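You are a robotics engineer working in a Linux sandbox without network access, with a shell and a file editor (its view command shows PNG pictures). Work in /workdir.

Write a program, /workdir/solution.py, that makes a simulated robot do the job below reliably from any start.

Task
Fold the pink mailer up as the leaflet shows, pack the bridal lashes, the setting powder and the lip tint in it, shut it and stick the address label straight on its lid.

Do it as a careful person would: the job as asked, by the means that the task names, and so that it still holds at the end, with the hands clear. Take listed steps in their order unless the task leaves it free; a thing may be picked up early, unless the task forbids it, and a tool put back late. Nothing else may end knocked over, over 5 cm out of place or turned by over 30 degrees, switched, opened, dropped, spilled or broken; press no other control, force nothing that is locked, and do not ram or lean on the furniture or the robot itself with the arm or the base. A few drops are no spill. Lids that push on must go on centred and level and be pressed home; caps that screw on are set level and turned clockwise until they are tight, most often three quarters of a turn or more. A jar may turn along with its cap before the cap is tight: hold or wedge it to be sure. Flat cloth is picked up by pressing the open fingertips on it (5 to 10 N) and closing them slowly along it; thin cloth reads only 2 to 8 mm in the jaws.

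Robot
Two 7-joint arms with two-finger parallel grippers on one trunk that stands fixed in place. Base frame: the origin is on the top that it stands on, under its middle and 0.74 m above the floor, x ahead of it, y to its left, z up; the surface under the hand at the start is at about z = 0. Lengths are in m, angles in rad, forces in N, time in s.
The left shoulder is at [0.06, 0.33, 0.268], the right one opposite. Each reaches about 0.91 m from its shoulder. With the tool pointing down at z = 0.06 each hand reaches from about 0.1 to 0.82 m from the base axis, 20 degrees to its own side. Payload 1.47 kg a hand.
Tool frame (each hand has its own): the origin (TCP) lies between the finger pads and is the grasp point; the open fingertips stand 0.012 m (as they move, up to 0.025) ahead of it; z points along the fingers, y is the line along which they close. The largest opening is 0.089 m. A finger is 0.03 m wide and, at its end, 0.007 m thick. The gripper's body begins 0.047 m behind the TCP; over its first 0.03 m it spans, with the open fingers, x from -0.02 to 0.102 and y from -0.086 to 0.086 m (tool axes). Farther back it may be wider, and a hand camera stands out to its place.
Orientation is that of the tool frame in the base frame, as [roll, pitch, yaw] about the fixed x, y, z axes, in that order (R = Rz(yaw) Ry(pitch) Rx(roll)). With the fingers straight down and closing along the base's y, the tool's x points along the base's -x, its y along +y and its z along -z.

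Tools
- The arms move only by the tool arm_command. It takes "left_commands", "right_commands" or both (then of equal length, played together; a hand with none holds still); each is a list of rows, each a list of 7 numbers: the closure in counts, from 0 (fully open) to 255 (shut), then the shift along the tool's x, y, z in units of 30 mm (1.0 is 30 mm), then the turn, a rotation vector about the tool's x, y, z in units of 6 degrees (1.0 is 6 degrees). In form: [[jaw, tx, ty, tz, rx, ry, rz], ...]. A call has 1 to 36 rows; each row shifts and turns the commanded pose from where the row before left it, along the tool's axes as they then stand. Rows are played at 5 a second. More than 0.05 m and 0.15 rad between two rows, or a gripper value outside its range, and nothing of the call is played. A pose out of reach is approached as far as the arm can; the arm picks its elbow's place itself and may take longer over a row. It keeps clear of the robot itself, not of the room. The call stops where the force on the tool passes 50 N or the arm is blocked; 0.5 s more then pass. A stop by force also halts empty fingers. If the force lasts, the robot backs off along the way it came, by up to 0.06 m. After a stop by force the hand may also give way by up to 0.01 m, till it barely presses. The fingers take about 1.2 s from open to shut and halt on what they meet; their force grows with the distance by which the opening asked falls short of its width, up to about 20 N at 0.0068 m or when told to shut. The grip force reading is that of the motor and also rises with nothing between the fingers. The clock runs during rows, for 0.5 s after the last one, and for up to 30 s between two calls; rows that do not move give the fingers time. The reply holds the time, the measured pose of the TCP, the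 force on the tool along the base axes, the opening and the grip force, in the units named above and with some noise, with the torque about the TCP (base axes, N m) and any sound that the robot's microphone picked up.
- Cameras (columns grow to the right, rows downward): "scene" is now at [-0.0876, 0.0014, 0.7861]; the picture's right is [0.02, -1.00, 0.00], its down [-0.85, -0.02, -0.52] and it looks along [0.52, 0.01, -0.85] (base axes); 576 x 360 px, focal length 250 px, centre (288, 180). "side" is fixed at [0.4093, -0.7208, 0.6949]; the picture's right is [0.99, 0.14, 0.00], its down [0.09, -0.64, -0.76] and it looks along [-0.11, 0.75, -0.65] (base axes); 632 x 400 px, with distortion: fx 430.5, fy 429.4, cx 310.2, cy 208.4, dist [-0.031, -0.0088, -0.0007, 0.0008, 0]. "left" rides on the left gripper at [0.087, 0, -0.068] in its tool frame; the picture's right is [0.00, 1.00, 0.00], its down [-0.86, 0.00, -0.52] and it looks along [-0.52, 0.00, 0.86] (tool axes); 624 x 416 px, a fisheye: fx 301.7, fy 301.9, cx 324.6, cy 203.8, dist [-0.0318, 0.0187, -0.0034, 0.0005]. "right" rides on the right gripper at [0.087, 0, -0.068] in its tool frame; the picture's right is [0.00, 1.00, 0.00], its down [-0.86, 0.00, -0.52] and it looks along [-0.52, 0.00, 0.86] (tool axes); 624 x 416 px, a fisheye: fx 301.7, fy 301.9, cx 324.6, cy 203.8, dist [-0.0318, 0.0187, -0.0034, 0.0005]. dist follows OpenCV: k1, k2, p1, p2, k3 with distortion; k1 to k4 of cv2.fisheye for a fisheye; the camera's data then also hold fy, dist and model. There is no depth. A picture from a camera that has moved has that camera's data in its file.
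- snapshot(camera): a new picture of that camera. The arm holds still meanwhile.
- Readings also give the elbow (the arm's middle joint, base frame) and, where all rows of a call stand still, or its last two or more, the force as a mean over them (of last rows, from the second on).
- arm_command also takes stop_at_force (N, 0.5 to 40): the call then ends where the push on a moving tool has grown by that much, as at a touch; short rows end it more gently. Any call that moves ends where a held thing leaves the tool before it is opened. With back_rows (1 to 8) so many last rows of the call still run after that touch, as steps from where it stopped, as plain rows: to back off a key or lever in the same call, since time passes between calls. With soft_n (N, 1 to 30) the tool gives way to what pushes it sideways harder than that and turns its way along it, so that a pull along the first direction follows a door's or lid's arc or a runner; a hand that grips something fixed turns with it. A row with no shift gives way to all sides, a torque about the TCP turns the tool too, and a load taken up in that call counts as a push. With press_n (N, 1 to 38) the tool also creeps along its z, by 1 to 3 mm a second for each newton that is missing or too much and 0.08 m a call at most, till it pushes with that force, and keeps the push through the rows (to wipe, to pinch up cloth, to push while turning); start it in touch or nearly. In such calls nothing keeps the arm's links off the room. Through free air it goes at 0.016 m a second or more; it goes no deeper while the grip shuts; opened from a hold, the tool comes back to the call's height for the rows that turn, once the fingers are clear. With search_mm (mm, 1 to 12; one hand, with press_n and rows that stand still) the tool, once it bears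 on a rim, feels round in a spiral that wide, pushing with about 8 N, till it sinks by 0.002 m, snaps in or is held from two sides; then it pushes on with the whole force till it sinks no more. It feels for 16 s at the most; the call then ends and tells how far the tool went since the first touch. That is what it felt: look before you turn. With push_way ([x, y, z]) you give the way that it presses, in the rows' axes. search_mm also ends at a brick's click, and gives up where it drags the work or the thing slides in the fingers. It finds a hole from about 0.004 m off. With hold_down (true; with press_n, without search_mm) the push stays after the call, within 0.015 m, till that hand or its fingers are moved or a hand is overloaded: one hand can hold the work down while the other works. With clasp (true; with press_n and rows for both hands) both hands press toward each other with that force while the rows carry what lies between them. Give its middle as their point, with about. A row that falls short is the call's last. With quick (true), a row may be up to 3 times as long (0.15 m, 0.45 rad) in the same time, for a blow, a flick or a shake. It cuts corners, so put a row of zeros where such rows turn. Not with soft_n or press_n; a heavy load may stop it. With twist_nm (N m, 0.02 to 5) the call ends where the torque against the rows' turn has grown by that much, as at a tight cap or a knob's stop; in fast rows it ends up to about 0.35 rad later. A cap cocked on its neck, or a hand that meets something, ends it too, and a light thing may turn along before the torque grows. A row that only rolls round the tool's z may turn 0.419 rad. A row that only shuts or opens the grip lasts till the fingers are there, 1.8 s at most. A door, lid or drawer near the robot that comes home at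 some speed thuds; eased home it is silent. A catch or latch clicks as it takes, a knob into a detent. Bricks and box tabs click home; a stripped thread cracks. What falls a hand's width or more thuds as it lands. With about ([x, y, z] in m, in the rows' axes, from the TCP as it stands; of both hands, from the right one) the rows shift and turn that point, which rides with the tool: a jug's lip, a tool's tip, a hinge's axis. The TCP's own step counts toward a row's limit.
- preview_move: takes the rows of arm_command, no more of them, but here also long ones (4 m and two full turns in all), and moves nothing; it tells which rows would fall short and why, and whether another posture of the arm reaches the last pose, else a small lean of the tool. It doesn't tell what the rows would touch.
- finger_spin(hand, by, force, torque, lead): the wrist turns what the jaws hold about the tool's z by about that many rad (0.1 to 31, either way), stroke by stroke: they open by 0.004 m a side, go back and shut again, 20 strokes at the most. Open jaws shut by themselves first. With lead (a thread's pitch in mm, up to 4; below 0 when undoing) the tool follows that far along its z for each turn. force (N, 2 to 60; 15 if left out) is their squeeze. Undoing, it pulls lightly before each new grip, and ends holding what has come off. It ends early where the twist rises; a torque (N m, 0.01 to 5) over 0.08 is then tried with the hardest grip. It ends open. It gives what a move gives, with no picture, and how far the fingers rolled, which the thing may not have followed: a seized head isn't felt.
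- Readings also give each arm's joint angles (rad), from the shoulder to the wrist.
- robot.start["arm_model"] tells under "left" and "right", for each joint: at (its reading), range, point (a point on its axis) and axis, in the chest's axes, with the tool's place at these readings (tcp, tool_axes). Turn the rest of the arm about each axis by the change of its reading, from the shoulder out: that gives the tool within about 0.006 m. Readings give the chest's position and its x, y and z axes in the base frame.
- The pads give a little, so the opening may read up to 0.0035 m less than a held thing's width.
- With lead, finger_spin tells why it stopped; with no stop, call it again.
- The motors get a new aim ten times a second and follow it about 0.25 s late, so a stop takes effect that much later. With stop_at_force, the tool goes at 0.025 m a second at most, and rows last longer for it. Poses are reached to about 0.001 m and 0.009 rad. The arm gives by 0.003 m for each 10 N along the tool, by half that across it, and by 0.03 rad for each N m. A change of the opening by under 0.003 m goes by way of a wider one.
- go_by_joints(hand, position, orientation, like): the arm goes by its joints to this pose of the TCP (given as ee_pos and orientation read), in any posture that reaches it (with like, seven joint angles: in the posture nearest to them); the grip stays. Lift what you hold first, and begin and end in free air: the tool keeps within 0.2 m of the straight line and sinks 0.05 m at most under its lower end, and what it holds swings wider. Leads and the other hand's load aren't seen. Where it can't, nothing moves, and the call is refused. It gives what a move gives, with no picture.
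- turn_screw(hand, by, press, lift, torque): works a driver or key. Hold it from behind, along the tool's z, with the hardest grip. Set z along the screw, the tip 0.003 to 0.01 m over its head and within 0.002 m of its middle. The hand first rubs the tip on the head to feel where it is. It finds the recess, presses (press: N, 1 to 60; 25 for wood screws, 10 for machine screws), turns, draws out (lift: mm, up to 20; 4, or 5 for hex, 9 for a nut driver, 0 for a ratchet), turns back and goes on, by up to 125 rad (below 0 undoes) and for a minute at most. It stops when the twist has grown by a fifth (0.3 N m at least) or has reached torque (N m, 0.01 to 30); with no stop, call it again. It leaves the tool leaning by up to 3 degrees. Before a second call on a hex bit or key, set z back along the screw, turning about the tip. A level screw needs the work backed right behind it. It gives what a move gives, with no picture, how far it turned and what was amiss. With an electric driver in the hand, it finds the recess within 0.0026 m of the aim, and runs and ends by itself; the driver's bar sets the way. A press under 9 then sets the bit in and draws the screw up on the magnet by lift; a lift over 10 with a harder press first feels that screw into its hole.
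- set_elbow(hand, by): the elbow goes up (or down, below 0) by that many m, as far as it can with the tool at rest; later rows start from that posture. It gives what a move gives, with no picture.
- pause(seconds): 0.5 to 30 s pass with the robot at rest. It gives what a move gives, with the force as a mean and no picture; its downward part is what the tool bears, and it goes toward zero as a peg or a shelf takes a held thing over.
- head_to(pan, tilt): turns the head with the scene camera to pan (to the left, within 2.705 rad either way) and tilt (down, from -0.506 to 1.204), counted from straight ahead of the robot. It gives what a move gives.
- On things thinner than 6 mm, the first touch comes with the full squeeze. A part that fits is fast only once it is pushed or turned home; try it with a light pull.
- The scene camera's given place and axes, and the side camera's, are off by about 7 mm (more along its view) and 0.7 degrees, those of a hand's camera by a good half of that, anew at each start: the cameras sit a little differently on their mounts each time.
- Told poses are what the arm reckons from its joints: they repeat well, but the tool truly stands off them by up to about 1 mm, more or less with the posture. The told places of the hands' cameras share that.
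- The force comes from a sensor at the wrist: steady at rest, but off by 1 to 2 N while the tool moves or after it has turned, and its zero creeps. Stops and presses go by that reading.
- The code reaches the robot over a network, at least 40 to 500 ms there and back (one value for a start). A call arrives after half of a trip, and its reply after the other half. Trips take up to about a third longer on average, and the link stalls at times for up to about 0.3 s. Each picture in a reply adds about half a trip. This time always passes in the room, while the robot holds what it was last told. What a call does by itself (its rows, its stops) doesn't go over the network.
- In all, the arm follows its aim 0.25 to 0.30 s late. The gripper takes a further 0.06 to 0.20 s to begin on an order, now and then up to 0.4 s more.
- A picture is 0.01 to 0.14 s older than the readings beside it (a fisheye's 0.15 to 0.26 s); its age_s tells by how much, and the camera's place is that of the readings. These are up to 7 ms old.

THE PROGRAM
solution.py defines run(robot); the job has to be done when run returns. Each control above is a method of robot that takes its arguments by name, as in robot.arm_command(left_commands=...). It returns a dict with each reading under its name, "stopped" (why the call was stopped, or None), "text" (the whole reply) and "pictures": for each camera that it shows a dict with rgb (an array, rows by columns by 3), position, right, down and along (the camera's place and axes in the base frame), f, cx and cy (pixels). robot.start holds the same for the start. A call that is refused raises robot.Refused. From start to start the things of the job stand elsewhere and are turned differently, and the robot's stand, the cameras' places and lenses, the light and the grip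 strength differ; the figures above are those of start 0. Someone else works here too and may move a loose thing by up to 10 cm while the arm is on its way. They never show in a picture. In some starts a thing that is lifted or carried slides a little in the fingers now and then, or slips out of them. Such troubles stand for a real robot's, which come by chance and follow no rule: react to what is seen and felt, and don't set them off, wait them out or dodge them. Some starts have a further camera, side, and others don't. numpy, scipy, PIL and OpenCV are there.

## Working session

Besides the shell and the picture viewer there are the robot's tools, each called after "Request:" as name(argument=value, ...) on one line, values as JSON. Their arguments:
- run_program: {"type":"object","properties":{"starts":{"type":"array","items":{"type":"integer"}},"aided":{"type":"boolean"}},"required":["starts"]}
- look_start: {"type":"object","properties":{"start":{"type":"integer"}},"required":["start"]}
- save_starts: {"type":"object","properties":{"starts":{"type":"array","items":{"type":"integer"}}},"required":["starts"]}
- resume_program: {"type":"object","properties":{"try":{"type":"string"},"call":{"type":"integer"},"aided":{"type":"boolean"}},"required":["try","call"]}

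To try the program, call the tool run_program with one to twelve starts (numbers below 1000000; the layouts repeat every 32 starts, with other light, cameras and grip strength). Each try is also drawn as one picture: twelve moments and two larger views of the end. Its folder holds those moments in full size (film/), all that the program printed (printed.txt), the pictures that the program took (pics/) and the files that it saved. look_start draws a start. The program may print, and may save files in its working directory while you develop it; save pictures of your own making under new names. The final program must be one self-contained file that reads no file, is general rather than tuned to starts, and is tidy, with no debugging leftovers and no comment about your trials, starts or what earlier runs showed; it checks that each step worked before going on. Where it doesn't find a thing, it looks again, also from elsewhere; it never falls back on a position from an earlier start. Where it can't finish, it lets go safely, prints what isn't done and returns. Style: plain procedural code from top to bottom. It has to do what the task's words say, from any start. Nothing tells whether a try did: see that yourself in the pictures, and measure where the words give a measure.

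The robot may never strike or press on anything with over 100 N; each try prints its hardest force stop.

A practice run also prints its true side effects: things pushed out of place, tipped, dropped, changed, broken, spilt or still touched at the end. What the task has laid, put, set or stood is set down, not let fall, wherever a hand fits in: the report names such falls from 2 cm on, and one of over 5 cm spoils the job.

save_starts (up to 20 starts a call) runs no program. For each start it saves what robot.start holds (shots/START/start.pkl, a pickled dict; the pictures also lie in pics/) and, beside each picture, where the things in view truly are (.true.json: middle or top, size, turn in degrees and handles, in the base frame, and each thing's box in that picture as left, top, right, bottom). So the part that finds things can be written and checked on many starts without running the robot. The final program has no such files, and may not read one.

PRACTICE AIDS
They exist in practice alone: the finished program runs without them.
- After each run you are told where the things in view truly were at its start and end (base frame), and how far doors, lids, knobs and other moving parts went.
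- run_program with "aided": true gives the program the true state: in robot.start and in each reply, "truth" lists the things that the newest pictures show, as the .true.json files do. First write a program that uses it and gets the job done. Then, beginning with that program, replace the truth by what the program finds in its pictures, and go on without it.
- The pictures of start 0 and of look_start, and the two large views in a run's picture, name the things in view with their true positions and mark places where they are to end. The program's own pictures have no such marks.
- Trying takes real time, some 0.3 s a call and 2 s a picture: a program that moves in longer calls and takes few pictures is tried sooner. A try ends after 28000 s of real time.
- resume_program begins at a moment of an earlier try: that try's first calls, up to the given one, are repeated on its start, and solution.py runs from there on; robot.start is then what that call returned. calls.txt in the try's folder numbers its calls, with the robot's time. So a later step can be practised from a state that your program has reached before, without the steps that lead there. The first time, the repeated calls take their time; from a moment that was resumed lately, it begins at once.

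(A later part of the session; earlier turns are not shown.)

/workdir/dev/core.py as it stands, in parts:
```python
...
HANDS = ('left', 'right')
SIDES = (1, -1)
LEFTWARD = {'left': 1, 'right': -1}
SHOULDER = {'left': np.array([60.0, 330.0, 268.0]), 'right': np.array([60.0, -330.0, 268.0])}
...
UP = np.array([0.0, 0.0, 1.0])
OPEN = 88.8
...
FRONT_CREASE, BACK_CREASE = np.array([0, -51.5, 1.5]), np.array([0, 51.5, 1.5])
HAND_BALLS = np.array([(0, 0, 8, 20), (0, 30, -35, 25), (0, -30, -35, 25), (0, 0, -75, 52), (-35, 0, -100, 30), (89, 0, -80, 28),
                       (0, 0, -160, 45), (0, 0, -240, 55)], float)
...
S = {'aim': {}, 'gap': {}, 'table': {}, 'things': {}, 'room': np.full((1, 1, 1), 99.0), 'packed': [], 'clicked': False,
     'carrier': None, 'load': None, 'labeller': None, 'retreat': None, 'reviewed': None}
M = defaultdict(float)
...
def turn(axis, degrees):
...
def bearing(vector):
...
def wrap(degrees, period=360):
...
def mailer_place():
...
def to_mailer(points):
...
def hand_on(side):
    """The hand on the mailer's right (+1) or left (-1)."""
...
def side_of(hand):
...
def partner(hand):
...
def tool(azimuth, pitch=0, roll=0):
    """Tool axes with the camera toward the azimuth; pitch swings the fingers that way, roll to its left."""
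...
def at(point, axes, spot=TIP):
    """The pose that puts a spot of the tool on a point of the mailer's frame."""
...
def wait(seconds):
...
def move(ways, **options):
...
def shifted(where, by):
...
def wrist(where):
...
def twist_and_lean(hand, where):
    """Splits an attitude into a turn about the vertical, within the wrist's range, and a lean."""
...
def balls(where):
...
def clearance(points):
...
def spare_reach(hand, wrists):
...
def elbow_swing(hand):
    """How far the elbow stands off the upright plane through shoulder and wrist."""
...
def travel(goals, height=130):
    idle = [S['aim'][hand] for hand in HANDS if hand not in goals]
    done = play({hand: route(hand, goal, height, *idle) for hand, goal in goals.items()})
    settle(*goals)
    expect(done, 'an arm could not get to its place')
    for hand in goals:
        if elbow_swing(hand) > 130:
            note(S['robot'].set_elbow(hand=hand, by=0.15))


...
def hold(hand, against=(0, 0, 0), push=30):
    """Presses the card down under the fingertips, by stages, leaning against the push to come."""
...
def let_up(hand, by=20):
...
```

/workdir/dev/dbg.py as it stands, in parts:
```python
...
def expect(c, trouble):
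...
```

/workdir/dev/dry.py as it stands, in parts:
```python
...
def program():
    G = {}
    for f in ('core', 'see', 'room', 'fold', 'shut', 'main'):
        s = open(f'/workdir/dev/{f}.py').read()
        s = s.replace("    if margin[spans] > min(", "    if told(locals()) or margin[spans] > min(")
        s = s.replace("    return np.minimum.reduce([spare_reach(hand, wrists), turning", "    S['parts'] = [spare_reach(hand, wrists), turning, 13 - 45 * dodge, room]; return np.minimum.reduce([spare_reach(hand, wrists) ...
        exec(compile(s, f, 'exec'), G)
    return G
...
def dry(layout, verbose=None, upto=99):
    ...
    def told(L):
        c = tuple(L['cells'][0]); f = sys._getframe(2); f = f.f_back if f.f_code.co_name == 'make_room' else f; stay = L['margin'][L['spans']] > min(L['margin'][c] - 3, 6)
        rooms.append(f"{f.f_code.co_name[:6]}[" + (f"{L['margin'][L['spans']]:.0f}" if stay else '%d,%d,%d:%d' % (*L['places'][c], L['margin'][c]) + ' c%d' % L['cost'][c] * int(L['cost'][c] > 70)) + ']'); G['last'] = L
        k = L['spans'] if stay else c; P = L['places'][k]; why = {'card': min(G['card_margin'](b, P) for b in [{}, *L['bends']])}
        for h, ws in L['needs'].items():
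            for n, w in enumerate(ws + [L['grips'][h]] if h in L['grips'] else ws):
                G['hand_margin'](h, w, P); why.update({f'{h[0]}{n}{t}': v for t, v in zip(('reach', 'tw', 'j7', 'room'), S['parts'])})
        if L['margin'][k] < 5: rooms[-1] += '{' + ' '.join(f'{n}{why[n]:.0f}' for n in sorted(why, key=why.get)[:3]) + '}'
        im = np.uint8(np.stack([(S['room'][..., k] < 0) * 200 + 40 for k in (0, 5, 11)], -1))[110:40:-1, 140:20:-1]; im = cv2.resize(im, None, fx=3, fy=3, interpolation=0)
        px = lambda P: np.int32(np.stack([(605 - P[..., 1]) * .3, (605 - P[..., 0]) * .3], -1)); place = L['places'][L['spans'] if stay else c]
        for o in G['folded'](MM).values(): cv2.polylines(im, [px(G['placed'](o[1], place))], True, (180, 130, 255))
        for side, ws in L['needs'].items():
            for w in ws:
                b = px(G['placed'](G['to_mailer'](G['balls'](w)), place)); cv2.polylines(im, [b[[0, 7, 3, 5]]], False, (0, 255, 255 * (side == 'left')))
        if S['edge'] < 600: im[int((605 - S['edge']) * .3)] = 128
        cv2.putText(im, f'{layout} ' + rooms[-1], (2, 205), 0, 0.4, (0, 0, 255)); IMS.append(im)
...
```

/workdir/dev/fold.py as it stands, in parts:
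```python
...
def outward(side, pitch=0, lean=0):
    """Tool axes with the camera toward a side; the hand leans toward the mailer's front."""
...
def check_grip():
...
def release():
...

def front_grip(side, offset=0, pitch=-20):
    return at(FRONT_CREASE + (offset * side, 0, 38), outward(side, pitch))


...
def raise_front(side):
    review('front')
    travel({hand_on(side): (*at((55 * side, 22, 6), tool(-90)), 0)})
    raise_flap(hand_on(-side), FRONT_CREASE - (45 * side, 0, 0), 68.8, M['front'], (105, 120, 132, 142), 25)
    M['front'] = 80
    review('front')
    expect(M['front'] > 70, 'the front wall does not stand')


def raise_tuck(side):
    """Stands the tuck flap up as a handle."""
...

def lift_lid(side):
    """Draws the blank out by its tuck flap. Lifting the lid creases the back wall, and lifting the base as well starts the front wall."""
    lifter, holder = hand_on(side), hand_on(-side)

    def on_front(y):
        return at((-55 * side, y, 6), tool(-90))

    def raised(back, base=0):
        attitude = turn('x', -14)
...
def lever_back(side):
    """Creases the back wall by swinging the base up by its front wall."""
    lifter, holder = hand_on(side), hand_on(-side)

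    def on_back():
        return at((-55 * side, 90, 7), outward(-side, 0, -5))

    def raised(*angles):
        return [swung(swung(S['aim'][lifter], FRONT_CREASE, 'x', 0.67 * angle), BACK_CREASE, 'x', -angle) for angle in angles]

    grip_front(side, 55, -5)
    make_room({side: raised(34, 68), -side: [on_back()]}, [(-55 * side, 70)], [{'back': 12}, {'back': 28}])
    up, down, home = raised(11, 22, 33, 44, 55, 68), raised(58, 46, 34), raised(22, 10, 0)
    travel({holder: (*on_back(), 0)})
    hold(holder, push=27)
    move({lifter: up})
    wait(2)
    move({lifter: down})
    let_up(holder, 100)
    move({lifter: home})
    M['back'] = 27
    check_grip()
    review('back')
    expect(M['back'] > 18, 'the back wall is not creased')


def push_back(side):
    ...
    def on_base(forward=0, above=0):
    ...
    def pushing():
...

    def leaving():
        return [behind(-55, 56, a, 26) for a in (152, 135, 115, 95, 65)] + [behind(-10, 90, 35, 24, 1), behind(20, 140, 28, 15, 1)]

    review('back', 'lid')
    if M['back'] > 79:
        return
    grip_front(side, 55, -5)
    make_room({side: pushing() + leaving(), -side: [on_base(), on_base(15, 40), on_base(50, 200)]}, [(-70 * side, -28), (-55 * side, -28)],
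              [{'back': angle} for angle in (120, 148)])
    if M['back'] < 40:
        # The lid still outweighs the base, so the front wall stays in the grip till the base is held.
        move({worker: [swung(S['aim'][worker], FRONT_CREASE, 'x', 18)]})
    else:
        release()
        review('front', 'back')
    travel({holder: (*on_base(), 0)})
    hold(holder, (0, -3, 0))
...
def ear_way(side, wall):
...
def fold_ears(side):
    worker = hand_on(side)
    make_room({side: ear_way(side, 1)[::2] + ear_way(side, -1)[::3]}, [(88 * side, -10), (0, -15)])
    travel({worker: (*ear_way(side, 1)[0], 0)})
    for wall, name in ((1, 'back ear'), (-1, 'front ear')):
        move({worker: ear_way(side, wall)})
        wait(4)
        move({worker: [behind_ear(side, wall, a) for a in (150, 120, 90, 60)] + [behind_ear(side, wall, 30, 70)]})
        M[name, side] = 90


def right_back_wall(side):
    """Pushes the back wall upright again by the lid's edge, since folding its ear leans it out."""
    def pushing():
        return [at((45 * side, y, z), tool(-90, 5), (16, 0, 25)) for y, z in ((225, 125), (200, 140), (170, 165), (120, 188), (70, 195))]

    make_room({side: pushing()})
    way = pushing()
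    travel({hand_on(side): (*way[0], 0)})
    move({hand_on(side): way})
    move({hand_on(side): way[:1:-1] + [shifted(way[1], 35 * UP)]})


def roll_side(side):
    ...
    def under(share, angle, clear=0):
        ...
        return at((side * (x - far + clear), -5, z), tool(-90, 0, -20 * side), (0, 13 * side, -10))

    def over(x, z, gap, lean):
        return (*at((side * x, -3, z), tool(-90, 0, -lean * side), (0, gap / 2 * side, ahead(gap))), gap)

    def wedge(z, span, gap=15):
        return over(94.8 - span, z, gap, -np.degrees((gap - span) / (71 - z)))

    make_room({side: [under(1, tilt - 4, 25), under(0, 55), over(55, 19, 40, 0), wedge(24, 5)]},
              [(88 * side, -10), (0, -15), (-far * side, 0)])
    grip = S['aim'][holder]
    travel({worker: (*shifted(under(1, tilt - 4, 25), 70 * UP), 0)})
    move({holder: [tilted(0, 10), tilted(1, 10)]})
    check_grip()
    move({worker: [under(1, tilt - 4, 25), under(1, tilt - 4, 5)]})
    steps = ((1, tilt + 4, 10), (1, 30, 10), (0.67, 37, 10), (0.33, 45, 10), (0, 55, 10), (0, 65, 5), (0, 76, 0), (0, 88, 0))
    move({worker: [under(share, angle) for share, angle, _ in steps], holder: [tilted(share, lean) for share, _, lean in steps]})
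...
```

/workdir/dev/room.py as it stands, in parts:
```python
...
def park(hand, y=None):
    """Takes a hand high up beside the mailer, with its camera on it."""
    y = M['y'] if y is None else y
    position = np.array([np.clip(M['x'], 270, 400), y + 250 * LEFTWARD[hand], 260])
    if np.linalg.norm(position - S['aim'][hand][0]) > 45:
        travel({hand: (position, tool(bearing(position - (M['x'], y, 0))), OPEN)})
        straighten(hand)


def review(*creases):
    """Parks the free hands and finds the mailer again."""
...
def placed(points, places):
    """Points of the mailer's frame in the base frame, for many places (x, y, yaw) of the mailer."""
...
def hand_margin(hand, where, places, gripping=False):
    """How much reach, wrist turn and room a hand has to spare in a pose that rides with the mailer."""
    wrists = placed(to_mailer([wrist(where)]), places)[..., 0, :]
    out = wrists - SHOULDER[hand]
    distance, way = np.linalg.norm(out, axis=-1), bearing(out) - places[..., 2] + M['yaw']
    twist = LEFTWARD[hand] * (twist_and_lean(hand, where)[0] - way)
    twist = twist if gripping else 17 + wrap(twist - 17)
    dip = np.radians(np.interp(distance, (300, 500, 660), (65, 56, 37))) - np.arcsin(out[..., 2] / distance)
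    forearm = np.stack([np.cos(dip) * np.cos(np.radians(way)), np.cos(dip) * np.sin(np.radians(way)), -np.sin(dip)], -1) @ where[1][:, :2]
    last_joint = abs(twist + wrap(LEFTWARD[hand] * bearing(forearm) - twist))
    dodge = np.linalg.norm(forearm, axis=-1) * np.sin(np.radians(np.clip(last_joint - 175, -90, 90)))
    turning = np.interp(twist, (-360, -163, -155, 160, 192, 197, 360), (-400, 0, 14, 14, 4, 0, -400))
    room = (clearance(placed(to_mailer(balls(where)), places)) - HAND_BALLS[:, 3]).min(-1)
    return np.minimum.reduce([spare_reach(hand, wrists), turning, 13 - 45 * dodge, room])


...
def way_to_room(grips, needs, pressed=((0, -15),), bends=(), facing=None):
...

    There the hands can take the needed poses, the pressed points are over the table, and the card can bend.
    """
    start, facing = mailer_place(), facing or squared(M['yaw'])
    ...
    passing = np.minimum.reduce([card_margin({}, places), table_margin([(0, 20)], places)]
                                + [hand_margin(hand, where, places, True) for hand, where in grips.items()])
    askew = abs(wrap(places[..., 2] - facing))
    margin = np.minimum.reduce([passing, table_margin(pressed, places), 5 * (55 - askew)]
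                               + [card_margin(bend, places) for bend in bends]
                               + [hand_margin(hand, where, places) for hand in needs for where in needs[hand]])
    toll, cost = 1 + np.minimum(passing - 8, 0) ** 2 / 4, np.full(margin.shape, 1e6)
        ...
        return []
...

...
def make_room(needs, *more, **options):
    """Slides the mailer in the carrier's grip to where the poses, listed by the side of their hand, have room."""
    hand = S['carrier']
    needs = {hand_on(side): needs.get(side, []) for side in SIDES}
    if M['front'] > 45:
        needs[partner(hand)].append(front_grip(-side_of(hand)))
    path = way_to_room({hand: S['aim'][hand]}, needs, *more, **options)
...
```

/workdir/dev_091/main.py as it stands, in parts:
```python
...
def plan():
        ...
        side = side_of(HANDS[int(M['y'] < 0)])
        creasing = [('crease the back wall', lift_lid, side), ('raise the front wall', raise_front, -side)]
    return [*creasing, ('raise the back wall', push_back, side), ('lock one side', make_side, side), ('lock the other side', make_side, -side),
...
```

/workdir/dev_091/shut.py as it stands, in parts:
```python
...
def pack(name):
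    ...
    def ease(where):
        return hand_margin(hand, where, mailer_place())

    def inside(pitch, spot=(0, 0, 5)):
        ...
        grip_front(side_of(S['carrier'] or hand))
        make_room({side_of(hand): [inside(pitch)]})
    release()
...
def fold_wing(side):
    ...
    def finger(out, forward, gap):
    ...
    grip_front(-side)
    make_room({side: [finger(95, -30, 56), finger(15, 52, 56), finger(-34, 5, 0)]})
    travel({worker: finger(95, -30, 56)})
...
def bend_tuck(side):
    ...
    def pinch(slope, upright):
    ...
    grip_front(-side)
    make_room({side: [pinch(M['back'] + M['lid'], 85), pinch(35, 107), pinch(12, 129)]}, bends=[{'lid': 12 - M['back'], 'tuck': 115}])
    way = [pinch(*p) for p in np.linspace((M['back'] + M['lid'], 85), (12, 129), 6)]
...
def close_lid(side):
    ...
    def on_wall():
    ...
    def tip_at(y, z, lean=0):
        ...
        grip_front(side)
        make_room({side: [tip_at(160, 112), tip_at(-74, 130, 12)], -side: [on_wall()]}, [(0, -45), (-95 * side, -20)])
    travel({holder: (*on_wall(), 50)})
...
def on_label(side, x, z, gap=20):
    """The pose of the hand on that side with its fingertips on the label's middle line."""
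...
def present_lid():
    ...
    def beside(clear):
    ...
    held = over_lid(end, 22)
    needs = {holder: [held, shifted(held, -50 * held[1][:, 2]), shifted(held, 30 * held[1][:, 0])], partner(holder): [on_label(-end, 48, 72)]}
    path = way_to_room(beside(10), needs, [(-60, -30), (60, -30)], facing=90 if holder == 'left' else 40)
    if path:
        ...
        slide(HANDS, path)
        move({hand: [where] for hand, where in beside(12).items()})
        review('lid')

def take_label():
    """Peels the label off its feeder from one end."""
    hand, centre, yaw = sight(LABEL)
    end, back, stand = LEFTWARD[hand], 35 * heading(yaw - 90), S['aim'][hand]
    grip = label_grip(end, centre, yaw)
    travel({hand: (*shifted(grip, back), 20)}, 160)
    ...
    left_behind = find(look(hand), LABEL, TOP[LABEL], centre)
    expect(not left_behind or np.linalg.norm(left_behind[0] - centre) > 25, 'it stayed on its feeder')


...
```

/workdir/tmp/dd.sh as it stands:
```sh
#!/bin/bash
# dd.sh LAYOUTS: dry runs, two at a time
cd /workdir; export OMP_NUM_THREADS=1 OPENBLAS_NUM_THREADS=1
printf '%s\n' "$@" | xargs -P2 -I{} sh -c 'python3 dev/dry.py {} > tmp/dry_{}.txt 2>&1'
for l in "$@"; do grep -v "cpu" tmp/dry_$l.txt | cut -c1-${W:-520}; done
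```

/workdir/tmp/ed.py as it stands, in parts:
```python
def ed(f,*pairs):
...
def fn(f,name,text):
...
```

```bash
cd /workdir; cat tmp/ed.py; cp -r dev dev_096; cat > tmp/e.py <<'E'
exec(open('tmp/ed.py').read())
ed('core',"        if elbow_swing(hand) > 130:","        if elbow_swing(hand) > 130 and abs(S['reply'][hand + '_joint angles'][2]) < 1.4:")
ed('room',"tool(bearing(position - (M['x'], y, 0))), OPEN)})","tool(bearing(position - (M['x'], y, 0))), OPEN * (hand != S['labeller']))})")
fn('room','hand_margin','''def hand_margin(hand, way, places, gripping=False):
    """How much reach, wrist turn and room a hand has to spare along a way that rides with the mailer."""
    margin, twist = np.inf, LEFTWARD[hand] * 17
    for where in way:
        wrists = placed(to_mailer([wrist(where)]), places)[..., 0, :]
        out = wrists - SHOULDER[hand]
        distance, radial = np.linalg.norm(out, axis=-1), bearing(out) - places[..., 2] + M['yaw']
        wound = twist_and_lean(hand, where)[0] - radial
        twist = wound if gripping else twist + wrap(wound - twist)
        dip = np.radians(np.interp(distance, (300, 500, 660), (65, 56, 37))) - np.arcsin(out[..., 2] / distance)
        forearm = np.stack([np.cos(dip) * np.cos(np.radians(radial)), np.cos(dip) * np.sin(np.radians(radial)), -np.sin(dip)], -1)
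        forearm = forearm @ where[1][:, :2]
        last_joint = abs(twist + wrap(-bearing(forearm) * -1 - twist))
        dodge = np.linalg.norm(forearm, axis=-1) * np.sin(np.radians(np.clip(last_joint - 175, -90, 90)))
        turning = np.interp(LEFTWARD[hand] * twist, (-360, -163, -155, 160, 192, 197, 360), (-400, 0, 14, 14, 4, 0, -400))
        room = (clearance(placed(to_mailer(balls(where)), places)) - HAND_BALLS[:, 3]).min(-1)
        margin = np.minimum(margin, np.minimum.reduce([spare_reach(hand, wrists), turning, 13 - 45 * dodge, room]))
    return margin
'''.replace("-bearing(forearm) * -1","bearing(forearm)"))
ed('room',"[hand_margin(hand, where, places, True) for hand, where in grips.items()]","[hand_margin(hand, [where], places, True) for hand, where in grips.items()]",
"[hand_margin(hand, where, places) for hand in needs for where in needs[hand]]","[hand_margin(hand, way, places) for hand, way in needs]",
"There the hands can take the needed poses,","There the hands can go the needed ways,")
fn('room','slide','''def along(hands, path):
    """The ways of hands that ride with the mailer through a row of places."""
    return {hand: [(placed(to_mailer([position]), place)[0], turn('z', place[2] - M['yaw']) @ axes) for place in path]
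            for hand, (position, axes) in S['aim'].items() if hand in hands}


def slide(hands, path):
    move(along(hands, path))
    M['x'], M['y'], M['yaw'] = path[-1]
''')
ed('room',"to where the poses, listed by the side of their hand, have room.","to where the ways, each given with the side of its hand, have room.",
"""    needs = {hand_on(side): needs.get(side, []) for side in SIDES}
""","""    needs = [(hand_on(side), way) for side, way in needs]
""","needs[partner(hand)].append(front_grip(-side_of(hand)))","needs.append((partner(hand), [front_grip(-side_of(hand))]))")
fn('fold','lift_lid','''def tuck_grip(side, back, base=0):
    """The pose that holds the tuck flap with the back wall and the base swung up so far."""
    attitude = turn('x', -14)
    root = FRONT_CREASE + turn('x', base) @ ((20 * side, 103, 0) + turn('x', back) @ (0, 168.6, 0))
    return at(root + attitude @ (0, 0, 30), attitude @ outward(side, -15))


def grip_tuck(side):
    """Makes the hand on that side the carrier: it pinches the tuck flap."""
    hand = hand_on(side)
    if S['carrier'] != hand:
        review('back', 'tuck')
        if M['back'] + M['tuck'] < 38:
            raise_tuck(side)
        M['back'] *= M['back'] > 8
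        grip = tuck_grip(side, M['back'])
        travel({hand: (*shifted(grip, -45 * grip[1][:, 2]), 50 if M['back'] + M['tuck'] > 60 else 80)})
        S['carrier'] = hand
        move({hand: [grip, (*grip, 0)]})
        check_grip()
        M['tuck'] = 76 - M['back']


def on_front(side, y):
    return at((55 * side, y, 6), tool(-90))


def lift_lid(side):
    """Draws the blank out by its tuck flap and creases the back wall by swinging the lid up."""
    lifter, holder = hand_on(side), hand_on(-side)
    grip_tuck(side)
    make_room([(side, [tuck_grip(side, 50), tuck_grip(side, 100)]), (-side, [on_front(-side, -58)])], bends=[{'back': 100, 'tuck': -24}])
    travel({holder: (*on_front(-side, -58), 0)})
    hold(holder, (0, -2, 0))
    move({lifter: [tuck_grip(side, angle) for angle in range(10, 101, 10) if angle > M['back']]})
    wait(6)
    move({lifter: [tuck_grip(side, angle) for angle in (90, 80, 70, 58, 45)]})
    M.update(back=45, tuck=31)
    let_up(holder, 60)
    check_grip()


def lever_front(side):
    """Starts the front wall's crease by lifting the base, with the lid, by the tuck flap."""
    lifter, holder = hand_on(side), hand_on(-side)
    grip_tuck(side)
    at_front = [at((45 * side, y, z), tool(-90, pitch)) for y, z, pitch in ((-136, 10, 0), (-105, 48, -10), (-70, 48, -22))]
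    make_room([(side, [tuck_grip(side, 35, 60)]), (side, at_front), (side, [front_grip(side, 55, -5)]),
               (-side, [on_front(-side, -71), on_front(-side, 22)])], bends=[{'base': 30, 'back': 75}])
    travel({holder: (*on_front(-side, -71), 0)})
    hold(holder, (0, -2, 0))
    move({lifter: [tuck_grip(side, np.interp(base, (0, 60), (45, 35)), base) for base in range(10, 61, 10)]})
    wait(4)
    move({lifter: [tuck_grip(side, 40, 45), tuck_grip(side, 45, 25)]})
    let_up(holder, 60)
    move({lifter: [tuck_grip(side, 45, 12), tuck_grip(side, 45)]})
    check_grip()
    release()
    M.update(front=25, back=45, tuck=15)
    review('back', 'lid', 'tuck', 'front')
    expect(M['back'] > 22 and M['front'] > 10, 'the creases have not set')
''')
ed('fold',"make_room({side: raised(34, 68), -side: [on_back()]},","make_room([(side, raised(34, 68)), (-side, [on_back()])],",
"""make_room({side: pushing() + leaving(), -side: [on_base(), on_base(15, 40), on_base(50, 200)]}, [(-70 * side, -28), (-55 * side, -28)],
              [{""","""make_room([(side, pushing() + leaving()), (-side, [on_base(), on_base(15, 40), on_base(50, 200)])],
              [(-70 * side, -28), (-55 * side, -28)], [{""",
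"make_room({side: ear_way(side, 1)[::2] + ear_way(side, -1)[::3]},","make_room([(side, ear_way(side, 1)[::2] + ear_way(side, -1)[::3])],",
"make_room({side: pushing()})","make_room([(side, pushing())])",
"make_room({side: [under(1, tilt - 4, 25), under(0, 55), over(55, 19, 40, 0), wedge(24, 5)]},","make_room([(side, [under(1, tilt - 4, 25), under(0, 55), over(58, 70, 40, 20), over(55, 19, 40, 0), wedge(24, 5)])],",
"travel({hand_on(side): (*at((55 * side, 22, 6), tool(-90)), 0)})","travel({hand_on(side): (*on_front(side, 22), 0)})")
s=open('dev/fold.py').read().replace('on_front(','on_blank(')
blk='''def on_blank(side, y):
    return at((55 * side, y, 6), tool(-90))


'''
s=s.replace(blk,'').replace("def front_grip(",blk+"def front_grip(");open('dev/fold.py','w').write(s)
ed('shut',"return hand_margin(hand, where, mailer_place())","return hand_margin(hand, [where], mailer_place())",
"make_room({side_of(hand): [inside(pitch)]})","make_room([(side_of(hand), [inside(pitch)])])",
"make_room({side: [finger(95, -30, 56), finger(15, 52, 56), finger(-34, 5, 0)]})","make_room([(side, [finger(95, -30, 56), finger(15, 52, 56), finger(-34, 5, 0)])])",
"make_room({side: [pinch(M['back'] + M['lid'], 85), pinch(35, 107), pinch(12, 129)]},","make_room([(side, [pinch(M['back'] + M['lid'], 85), pinch(35, 107), pinch(12, 129)])],",
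"make_room({side: [tip_at(160, 112), tip_at(-74, 130, 12)], -side: [on_wall()]},","make_room([(side, [tip_at(160, 112), tip_at(-74, 130, 12)]), (-side, [on_wall()])],",
"""    needs = {holder: [held, shifted(held, -50 * held[1][:, 2]), shifted(held, 30 * held[1][:, 0])], partner(holder): [on_label(-end, 48, 72)]}
""","""    needs = [(holder, [held, shifted(held, -50 * held[1][:, 2]), shifted(held, 30 * held[1][:, 0])]),
             (partner(holder), [on_label(-end, 48, 72)])]
""",
"""        move({hand: [where] for hand, where in beside(12).items()})
""","""        move({hand: [where, shifted(where, 70 * UP)] for hand, where in beside(12).items()})
        # The hands go back together, since the turn may have crossed the arms.
        move(along(HANDS, path[::-1]))
""",
'''    """Peels the label off its feeder from one end."""
''','''    """Peels the label off its feeder from one end."""
    if S['labeller']:
        return
''',
"""    expect(not left_behind or np.linalg.norm(left_behind[0] - centre) > 25, 'it stayed on its feeder')
""","""    if left_behind and np.linalg.norm(left_behind[0] - centre) < 25:
        S['labeller'] = None
    expect(S['labeller'], 'it stayed on its feeder')
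""")
ed('main',"creasing = [('crease the back wall', lift_lid, side), ('raise the front wall', raise_front, -side)]","""creasing = [('crease the back wall', lift_lid, side), ('crease the front wall', lever_front, side),
                    ('raise the front wall', raise_front, -side)]""")
s=open('dev/dry.py').read()
s=s.replace('''s = s.replace("    return np.minimum.reduce([spare_reach(hand, wrists), turning", "    S['parts'] = [spare_reach(hand, wrists), turning, 13 - 45 * dodge, room]; return np.minimum.reduce([spare_reach(hand, wrists), turning")''',
'''s = s.replace("        margin = np.minimum(margin, np.min", "        S.setdefault('parts', []).append([spare_reach(hand, wrists), turning, 13 - 45 * dodge, room] if np.ndim(room) == 0 else 0); margin = np.minimum(margin, np.min")''')
a=s.index("        for h, ws in L['needs'].items():"); b=s.index("        if L['margin'][k] < 5")
s=s[:a]+'''        for i, (h, ws) in enumerate(L['needs'] + [(h, [w]) for h, w in L['grips'].items()]):
            S['parts'] = []; G['hand_margin'](h, ws, P, i >= len(L['needs']))
            why.update({f'{h[0]}{i}.{n}{t}': v for n, p in enumerate(S['parts']) for t, v in zip(('reach', 'tw', 'j7', 'room'), p)})
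'''+s[b:]
s=s.replace("for side, ws in L['needs'].items():","for side, ws in L['needs']:")
open('dev/dry.py','w').write(s)
E
python3 tmp/e.py && python3 dev/mk.py && W=700 tmp/dd.sh 6 7 8 9 11 16 18 19 23 29
```

```text
def ed(f,*pairs):
    p=f'/workdir/dev/{f}.py'; s=open(p).read()
    for a,b in zip(pairs[::2],pairs[1::2]):
        assert s.count(a)==1,(f,s.count(a),a)
        s=s.replace(a,b)
    open(p,'w').write(s)
def fn(f,name,text):
    import re
    p=f'/workdir/dev/{f}.py'; s=open(p).read()
    a=s.index(f'\ndef {name}(')+1; m=re.search(r'\n\n\n(?=\S)',s[a:]); b=a+m.start()+1 if m else len(s)
    open(p,'w').write(s[:a]+text.strip('\n')+'\n'+s[b:] if text else s[:a-2]+s[b:])
6 edge inf t700 lift_l[203,75,-56:8] lever_[273,85,-76:12] push_b[233,75,-61:3]{l0.18room4 l3.0tw6 l3.0j78} fold_e[303,-105,-91:2]{l0.5j73 l0.0room3 l0.4j73} right_[203,-5,-56:13] roll_s[323,-125,-81:12] fold_e[373,-175,-86:14] roll_s[423,-285,-71:10] pack[363,-235,-86:12] fold_w[333,-205,-76:10] fold_w[11] bend_t[11] close_[313,-115,-91:12] presen[273,25,39:11] 
     r.roll_s313:j4=182 r.roll_s317:j4=182
7 edge inf t711 lift_l[205,166,-78:8] lever_[295,96,-78:13] push_b[245,66,-78:4]{l0.18room4 card5 r1.0room7} fold_e[375,286,-83:11] right_[265,66,-68:10] roll_s[355,-104,-78:11] fold_e[365,-104,-88:12] roll_s[365,66,-103:11] fold_w[325,66,-83:14] fold_w[325,66,-93:13] bend_t[315,26,-68:12] close_[305,16,-88:13] presen[365,-64,17:9] 
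     r.park10:j3=152,jump=63 r.take_l224:j4=182,post:1 r.take_l230:j4=180
8 edge inf t709 lift_l[209,55,-64:13] lever_[269,55,-84:12] push_b[239,55,-79:9] fold_e[349,275,-94:12] right_[259,55,-69:10] roll_s[339,-115,-79:12] fold_e[379,-165,-89:14] roll_s[409,-315,-74:10] pack[359,-255,-89:12] fold_w[339,-235,-79:11] fold_w[12] bend_t[12] close_[319,-105,-89:12] presen[289,-45,31:12] 
    
9 edge inf t700 lift_l[168,-146,-94:6] lever_[268,-76,-104:12] push_b[238,-76,-119:6] fold_e[318,124,-89:3]{r0.5j73 r0.4j74 r0.0room5} right_[288,54,-134:12] roll_s[328,124,-99:12] fold_e[338,124,-104:12] roll_s[358,-86,-79:12] fold_w[328,-116,-94:14] fold_w[328,-116,-89:14] bend_t[318,4,-109:12] close_[308,4,-94:12] presen[268,-36,31:12] 
     l.roll_s313:j4=181 l.roll_s317:j4=180 l.bend_t132:jump=109 l.bend_t134:j5=174 l.let_go16:j5=189 l.bend_t136:j5=210
11 edge inf t691 lift_l[146,-144,-89:1]{l1.0reach1 r0.1room2 card7} lever_[256,-84,-104:3]{card4 r2.0reach4 r4.0room9} push_b[216,-74,-119:-1]{card-1 r0.18room1 r3.0tw5} fold_e[296,116,-94:0]{r0.6reach-0 r0.5j70 r0.0room0} right_[286,56,-134:13] roll_s[326,126,-99:12] fold_e[346,106,-99:13] roll_s[346,-94,-79:11] fold_w[306,-94,-99:14] fold_w[296,-94,-89:13] bend_t[256,-44,-114:7] close_[246,-44,-84:13] presen[236,-14,36:11] 
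     l.roll_s313:j4=180 l.roll_s317:j4=180 l.bend_t132:j3=155,j7=198,jump=120 l.bend_t134:j3=179 l.let_go16:j3=178 l.bend_t136:j3=193 l.park10:j3=193
16 edge inf t722 lift_l[160,55,-60:7] lever_[250,75,-75:6] push_b[220,85,-55:-4]{l0.18room-4 card1 l3.0tw1} fold_e[330,285,-95:-1]{l0.0room-2 l0.1room1 l0.4reach5} right_[220,65,-50:12] roll_s[350,-55,-80:6] fold_e[310,75,-80:6] roll_s[300,105,-95:12] fold_w[280,65,-80:14] fold_w[270,65,-95:14] bend_t[330,-135,-85:14] close_[250,25,-100:12] presen[250,55,45:10] 
     r.park10:j3=161 r.park10:j3=161 r.bend_t132:jump=75 r.bend_t134:jump=72 r.take_l224:j4=180,post:1 r.take_l230:j4=179,post:0
18 edge inf t843 lift_l[-91,74,-108:8] lever_[-141,24,-88:-10 c418]{card-10 r3.1room-2 l4.0tw10} push_b[-381,-16,-78:12 c483] fold_e[14] right_[14] roll_s[14] fold_e[14] roll_s[14] fold_w[14] fold_w[-381,-16,-88:14] bend_t[14] close_[-361,4,-93:14] presen[-271,-76,-263:-10 c74]{r0.0room-8 r0.1room-5 r0.2tw1} 
     r.lift_l135:post:0 r.park10:post:0 l.fold_e269:j4=180 l.park10:j3=154 l.grip_f42:post:0 r.fold_e269:j4=183,post:0 r.fold_e271:j3=166 r.fold_e273:j3=165 r.roll_s319:j3=151 r.roll_s322:j3=153 r.park10:j3=157 l.park10:post:0 l.park10:post:0 l.set_do38:post:2 l.park10:post:0 l.set_do38:post:3 l.park10:post:0 l.fold_w105:j4=183,post:0 l.park10:post:2 l.grip_f42:post:0 r.fold_w105:j4=189,post:0 r.park10:post:0 r.take_l224:j4=182,post:3 r.take_l230:j4=180 l.<lambd122:post:0 l.<lambd122:post:0 r.lay_la257:post:3 l.park10:post:0
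19 edge inf t711 lift_l[201,84,-50:0]{r1.0room-1 l0.1room-1 card-1} lever_[261,84,-75:5] push_b[231,74,-70:-7]{r1.0room-8 l0.18room-8 l0.20room-5} fold_e[311,-116,-85:0]{l0.5j70 l0.4j71 l0.0room4} right_[271,-66,-45:12] roll_s[331,-126,-80:13] fold_e[351,-136,-80:14] roll_s[341,84,-100:12] fold_w[291,74,-80:14] fold_w[281,74,-85:12] bend_t[301,-56,-75:11] close_[301,-56,-90:12] presen[331,-96,15:11] 
     r.roll_s313:j4=180 r.roll_s317:j4=180 r.let_go16:jump=67
23 edge inf t711 lift_l[162,-149,-93:3]{l1.0reach4 r0.1room4 r2.0room5} lever_[242,-79,-108:0]{r1.0room-1 card1 r2.0reach3} push_b[222,-79,-123:0]{r0.18room0 card0 r3.0tw3} fold_e[302,121,-98:-1]{r0.5j7-1 r0.4j7-1 r0.6reach2} right_[222,-19,-128:12] roll_s[322,131,-98:12] fold_e[342,131,-103:12] roll_s[442,301,-108:10] fold_w[302,91,-103:11] fold_w[12] bend_t[342,191,-88:11] close_[232,-29,-83:12] presen[242,-19,37:12] 
     r.grip_f44:j4=178 r.make_r173:j4=178 l.roll_s313:j4=183 l.roll_s317:j4=183 l.set_do42:jump=59 l.bend_t134:jump=65
29 edge inf t696 lift_l[147,-141,-87:2]{l1.0reach2 card3 r2.0room6} lever_[257,-81,-107:5] push_b[217,-81,-122:0]{card1 r0.18room3 r3.0tw3} fold_e[317,119,-97:0]{r0.5j7-0 r0.4j70 r0.0room1} right_[267,29,-132:11] roll_s[347,109,-102:12] fold_e[357,109,-97:14] roll_s[347,-111,-82:12] fold_w[337,-111,-102:12] fold_w[317,-91,-87:14] bend_t[277,-71,-117:8] close_[267,-61,-92:12] presen[267,-41,28:11] 
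    
```

```bash
cd /workdir; cat > tmp/e.py <<'E'
exec(open('tmp/ed.py').read())
ed('room',"5 * (55 - askew)]","5 * (55 - askew), places[..., 0] - 120]")
E
python3 tmp/e.py && python3 dev/mk.py && W=900 tmp/dd.sh 18
```

```text
18 edge inf t703 lift_l[149,104,-123:0]{card1 r1.0reach1 r1.0room5} lever_[259,84,-73:1 c192]{l4.0room1 card4 l2.0reach7} push_b[219,64,-63:-3]{card-4 l0.18room-3 l3.0tw5} fold_e[329,-106,-78:-1]{l0.5j7-2 l0.4j7-1 l0.6reach3} right_[219,24,-53:11] roll_s[349,-106,-78:12] fold_e[14] roll_s[329,94,-98:12] fold_w[289,74,-78:14] fold_w[14] bend_t[309,-46,-73:11] close_[319,-76,-88:11] presen[399,-156,22:14] 
     r.let_go16:jump=61 r.bend_t132:jump=70 r.bend_t134:jump=69 r.take_l224:j4=181,post:3 r.take_l230:j4=180
```

View /workdir/tmp/o.png

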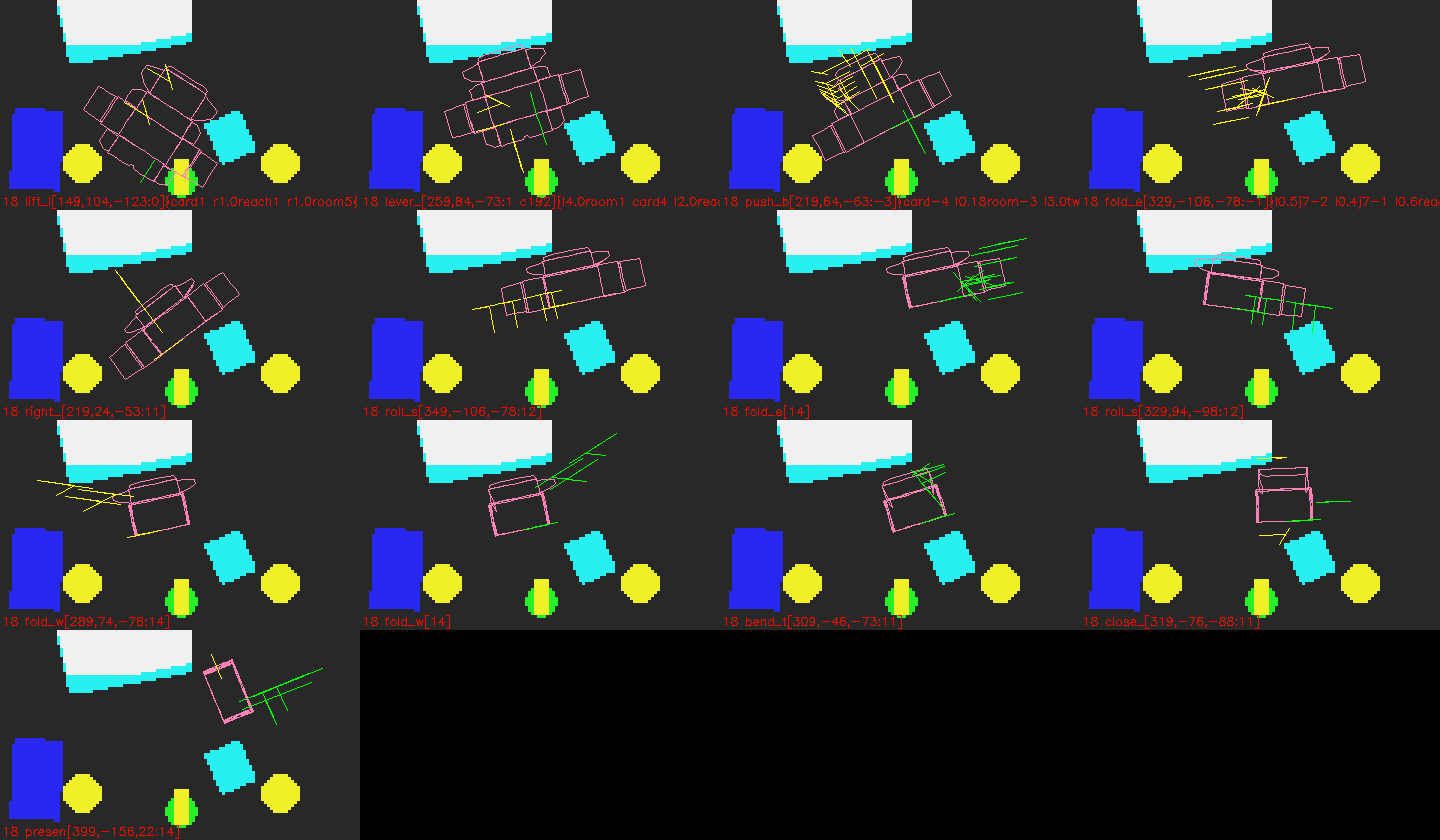

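Request:
run_program(starts=[0,1,3,5,10,20,22,6,7,9,11,18], aided=true)

```text
start 0: the program ran to its end; ended at 731 s after 377 calls; force stops 0; side effects: none; picture: runs/097_start0/film.png
truly, at the start (base frame, m): pink mailer middle [0.304, 0.05, 0.002], turned 94.0 degrees; bridal lashes middle [0.377, -0.289, 0.013], turned 89.0 degrees; pink mailer inside top [0.3, 0.05, 0.003], turned 94.0 degrees; setting powder middle [0.221, -0.285, 0.013], turned 89.0 degrees; lip tint middle [0.299, -0.287, 0.014], turned 89.0 degrees; address label middle [0.313, 0.386, 0.076], turned 79.0 degrees; pink mailer right front ear middle [0.381, 0.168, 0.002], turned to -0.0 degrees (shut 90.0, open 0.0); pink mailer front wall middle [0.39, 0.056, 0.002], turned to 0.0 degrees (shut 90.0, open 0.0); pink mailer right outer wall middle [0.296, 0.178, 0.002], turned to -0.0 degrees (shut 90.0, open 0.0); order tray middle [0.297, -0.287, 0.006], turned 89.0 degrees; pink mailer right wall top middle [0.294, 0.215, 0.002], turned to -0.0 degrees (shut 90.0, open 0.0); pink mailer left inner wall middle [0.317, -0.152, 0.002], turned to -0.0 degrees (shut 90.0, open 0.0); pink mailer right inner wall middle [0.291, 0.252, 0.002], turned to -0.0 degrees (shut 90.0, open 0.0); pink mailer left front ear middle [0.396, -0.057, 0.002], turned to -0.0 degrees (shut 90.0, open 0.0); pink mailer left wall top middle [0.315, -0.116, 0.002], turned to -0.0 degrees (shut 90.0, open 0.0); pink mailer right back ear middle [0.213, 0.157, 0.002], turned to 0.0 degrees (shut 90.0, open 0.0)
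truly, at the end (base frame, m): pink mailer middle [0.378, 0.12, 0.002], turned 103.0 degrees; bridal lashes middle [0.375, 0.121, 0.029], turned 103.0 degrees; setting powder middle [0.368, 0.119, 0.012], turned 104.0 degrees; lip tint middle [0.374, 0.121, 0.047], turned 103.0 degrees; address label middle [0.374, 0.125, 0.07], turned 103.0 degrees; pink mailer left wall top middle [0.399, 0.032, 0.071], turned to 88.2 degrees (shut 90.0, open 0.0); pink mailer right wall top middle [0.357, 0.208, 0.071], turned to 90.8 degrees (shut 90.0, open 0.0); label feeder middle [0.253, 0.397, 0.038], turned 79.0 degrees; pink mailer right front ear middle [0.385, 0.214, 0.035], turned to 89.5 degrees (shut 90.0, open 0.0); pink mailer left back ear middle [0.372, 0.026, 0.034], turned to 90.0 degrees (shut 90.0, open 0.0); pink mailer left outer wall middle [0.4, 0.029, 0.036], turned to 89.6 degrees (shut 90.0, open 0.0); pink mailer right outer wall middle [0.356, 0.211, 0.036], turned to 89.6 degrees (shut 90.0, open 0.0); pink mailer left inner wall middle [0.398, 0.036, 0.037], turned to 91.2 degrees (shut 90.0, open 0.0); pink mailer left lid wing middle [0.394, 0.045, 0.044], turned to 102.4 degrees (shut 90.0, open 0.0); pink mailer right inner wall middle [0.358, 0.204, 0.037], turned to 88.6 degrees (shut 90.0, open 0.0); pink mailer right lid wing middle [0.358, 0.194, 0.043], turned to 102.2 degrees (shut 90.0, open 0.0)
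truly, parts that move: pink mailer right front ear turns from 90 (shut) to 0 (open) degrees: -0 at the start, -3.9 to 166.6 on the way, 89.5 at the end; pink mailer front wall turns from 90 (shut) to 0 (open) degrees: 0 at the start, 0 to 136.6 on the way, 89.4 at the end; pink mailer right outer wall turns from 90 (shut) to 0 (open) degrees: -0 at the start, -0.1 to 90.3 on the way, 89.6 at the end; pink mailer right wall top turns from 90 (shut) to 0 (open) degrees: -0 at the start, -0 to 93.8 on the way, 90.8 at the end; pink mailer left inner wall turns from 90 (shut) to 0 (open) degrees: -0 at the start, -0 to 105.8 on the way, 91.2 at the end; pink mailer right inner wall turns from 90 (shut) to 0 (open) degrees: -0 at the start, -0 to 102.1 on the way, 88.6 at the end; pink mailer left front ear turns from 90 (shut) to 0 (open) degrees: -0 at the start, -3.9 to 156.2 on the way, 89.7 at the end; pink mailer left wall top turns from 90 (shut) to 0 (open) degrees: -0 at the start, -0 to 92.7 on the way, 88.2 at the end
The mailer is folded, packed, shut and labelled.

start 1: the program ran to its end; ended at 187 s after 108 calls; force stops 2, the hardest at 50 N; side effects: none; picture: runs/097_start1/film.png
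truly, at the start (base frame, m): pink mailer middle [0.281, -0.053, 0.002], turned 103.0 degrees; bridal lashes middle [0.375, -0.383, 0.013], turned 89.0 degrees; pink mailer inside top [0.277, -0.053, 0.003], turned 103.0 degrees; setting powder middle [0.219, -0.381, 0.013], turned 89.0 degrees; lip tint middle [0.297, -0.382, 0.014], turned 89.0 degrees; address label middle [0.398, 0.292, 0.076], turned 61.0 degrees; folded pyjama top middle [0.075, -0.622, 0.031], turned 90.0 degrees; folded pyjama top middle [0.078, -0.616, 0.01], turned 89.0 degrees; pink mailer front wall middle [0.365, -0.034, 0.002], turned to 0.0 degrees (shut 90.0, open 0.0); pink mailer right front ear middle [0.339, 0.076, 0.002], turned to -0.0 degrees (shut 90.0, open 0.0); pink mailer left front ear middle [0.388, -0.144, 0.002], turned to -0.0 degrees (shut 90.0, open 0.0); pink mailer right outer wall middle [0.253, 0.072, 0.002], turned to -0.0 degrees (shut 90.0, open 0.0); pink mailer left outer wall middle [0.309, -0.178, 0.002], turned to -0.0 degrees (shut 90.0, open 0.0); pink mailer right wall top middle [0.245, 0.109, 0.002], turned to -0.0 degrees (shut 90.0, open 0.0); pink mailer left wall top middle [0.317, -0.214, 0.002], turned to -0.0 degrees (shut 90.0, open 0.0); pink mailer right inner wall middle [0.237, 0.145, 0.002], turned to -0.0 degrees (shut 90.0, open 0.0)
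truly, at the end (base frame, m): pink mailer middle [0.628, -0.038, -0.657], turned 83.0 degrees; bridal lashes middle [0.375, -0.383, 0.013], turned 89.0 degrees; pink mailer inside top [0.632, -0.039, -0.657], turned 83.0 degrees; setting powder middle [0.219, -0.381, 0.013], turned 89.0 degrees; lip tint middle [0.297, -0.382, 0.014], turned 89.0 degrees; address label middle [0.398, 0.292, 0.076], turned 61.0 degrees; label feeder middle [0.345, 0.322, 0.038], turned 61.0 degrees; order tray middle [0.295, -0.382, 0.006], turned 89.0 degrees
truly, parts that move: pink mailer front wall turns from 90 (shut) to 0 (open) degrees: 0 at the start, 0 to 136.9 on the way, 72.3 at the end; pink mailer right front ear turns from 90 (shut) to 0 (open) degrees: -0 at the start, -4.3 to -0 on the way, -1 at the end; pink mailer left front ear turns from 90 (shut) to 0 (open) degrees: -0 at the start, -4.3 to -0 on the way, -1 at the end; pink mailer right outer wall turns from 90 (shut) to 0 (open) degrees: -0 at the start, -0 to 1.9 on the way, 0 at the end; pink mailer left outer wall turns from 90 (shut) to 0 (open) degrees: -0 at the start, -0 to 0.9 on the way, 0 at the end; pink mailer right wall top turns from 90 (shut) to 0 (open) degrees: -0 at the start, -0 to -0 on the way, -0 at the end; pink mailer left wall top turns from 90 (shut) to 0 (open) degrees: -0 at the start, -0 to -0 on the way, -0 at the end; pink mailer right inner wall turns from 90 (shut) to 0 (open) degrees: -0 at the start, -0 to -0 on the way, -0 at the end
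Trying to raise the back wall: a hand was stopped on its way.
Trying to raise the back wall: the mailer does not look as it should.
Trying to raise the back wall: the mailer does not look as it should.
Not done: raise the back wall, lock one side, lock the other side, pack the setting powder, pack the bridal lashes, pack the lip tint, fold one wing, fold the other wing, bend the tuck flap, shut the lid, make room for the label, take the label, lay the label on, press the label down.

start 3: the program ran to its end; ended at 673 s after 373 calls; force stops 0; side effects: none; picture: runs/097_start3/film.png
truly, at the start (base frame, m): pink mailer middle [0.274, 0.045, 0.002], turned 69.0 degrees; bridal lashes middle [0.374, -0.289, 0.013], turned 90.0 degrees; pink mailer inside top [0.27, 0.047, 0.003], turned 69.0 degrees; setting powder middle [0.218, -0.288, 0.013], turned 90.0 degrees; lip tint middle [0.296, -0.288, 0.014], turned 90.0 degrees; address label middle [0.303, 0.414, 0.076], turned 90.0 degrees; pink mailer right front ear middle [0.393, 0.12, 0.002], turned to -0.0 degrees (shut 90.0, open 0.0); pink mailer front wall middle [0.354, 0.015, 0.002], turned to 0.0 degrees (shut 90.0, open 0.0); pink mailer right outer wall middle [0.32, 0.165, 0.002], turned to -0.0 degrees (shut 90.0, open 0.0); pink mailer right wall top middle [0.333, 0.2, 0.002], turned to -0.0 degrees (shut 90.0, open 0.0); pink mailer right inner wall middle [0.347, 0.235, 0.002], turned to -0.0 degrees (shut 90.0, open 0.0); pink mailer left front ear middle [0.312, -0.09, 0.002], turned to -0.0 degrees (shut 90.0, open 0.0); pink mailer right back ear middle [0.235, 0.181, 0.002], turned to 0.0 degrees (shut 90.0, open 0.0); pink mailer back wall middle [0.193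, 0.076, 0.002], turned to -0.0 degrees (shut 90.0, open 0.0); order tray middle [0.294, -0.288, 0.006], turned 90.0 degrees; pink mailer left outer wall middle [0.228, -0.074, 0.002], turned to -0.0 degrees (shut 90.0, open 0.0)
truly, at the end (base frame, m): pink mailer middle [0.382, 0.074, 0.002], turned 109.0 degrees; bridal lashes middle [0.379, 0.073, 0.029], turned 109.0 degrees; pink mailer inside top [0.378, 0.073, 0.003], turned 109.0 degrees; lip tint middle [0.377, 0.074, 0.047], turned 109.0 degrees; address label middle [0.377, 0.079, 0.07], turned 110.0 degrees; pink mailer left wall top middle [0.412, -0.011, 0.071], turned to 90.1 degrees (shut 90.0, open 0.0); pink mailer right wall top middle [0.353, 0.159, 0.071], turned to 87.8 degrees (shut 90.0, open 0.0); pink mailer right front ear middle [0.381, 0.169, 0.035], turned to 89.9 degrees (shut 90.0, open 0.0); pink mailer left back ear middle [0.385, -0.02, 0.034], turned to 89.9 degrees (shut 90.0, open 0.0); pink mailer left outer wall middle [0.413, -0.014, 0.036], turned to 89.6 degrees (shut 90.0, open 0.0); pink mailer right outer wall middle [0.352, 0.162, 0.036], turned to 89.6 degrees (shut 90.0, open 0.0); label feeder middle [0.242, 0.414, 0.038], turned 90.0 degrees; pink mailer left lid wing middle [0.405, 0.001, 0.043], turned to 102.1 degrees (shut 90.0, open 0.0); pink mailer left inner wall middle [0.41, -0.008, 0.037], turned to 89.3 degrees (shut 90.0, open 0.0); pink mailer right inner wall middle [0.354, 0.156, 0.037], turned to 91.6 degrees (shut 90.0, open 0.0); pink mailer right lid wing middle [0.355, 0.146, 0.044], turned to 102.2 degrees (shut 90.0, open 0.0)
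truly, parts that move: pink mailer right front ear turns from 90 (shut) to 0 (open) degrees: -0 at the start, -5 to 161.3 on the way, 89.9 at the end; pink mailer front wall turns from 90 (shut) to 0 (open) degrees: 0 at the start, 0 to 137.4 on the way, 89.2 at the end; pink mailer right outer wall turns from 90 (shut) to 0 (open) degrees: -0 at the start, -0 to 90.3 on the way, 89.6 at the end; pink mailer right wall top turns from 90 (shut) to 0 (open) degrees: -0 at the start, -0 to 89.4 on the way, 87.8 at the end; pink mailer right inner wall turns from 90 (shut) to 0 (open) degrees: -0 at the start, -0 to 102.6 on the way, 91.6 at the end; pink mailer left front ear turns from 90 (shut) to 0 (open) degrees: -0 at the start, -5 to 156.4 on the way, 89.7 at the end; pink mailer right back ear turns from 90 (shut) to 0 (open) degrees: 0 at the start, -71.5 to 165 on the way, 90 at the end; pink mailer back wall turns from 90 (shut) to 0 (open) degrees: -0 at the start, -0 to 160.5 on the way, 91.1 at the end
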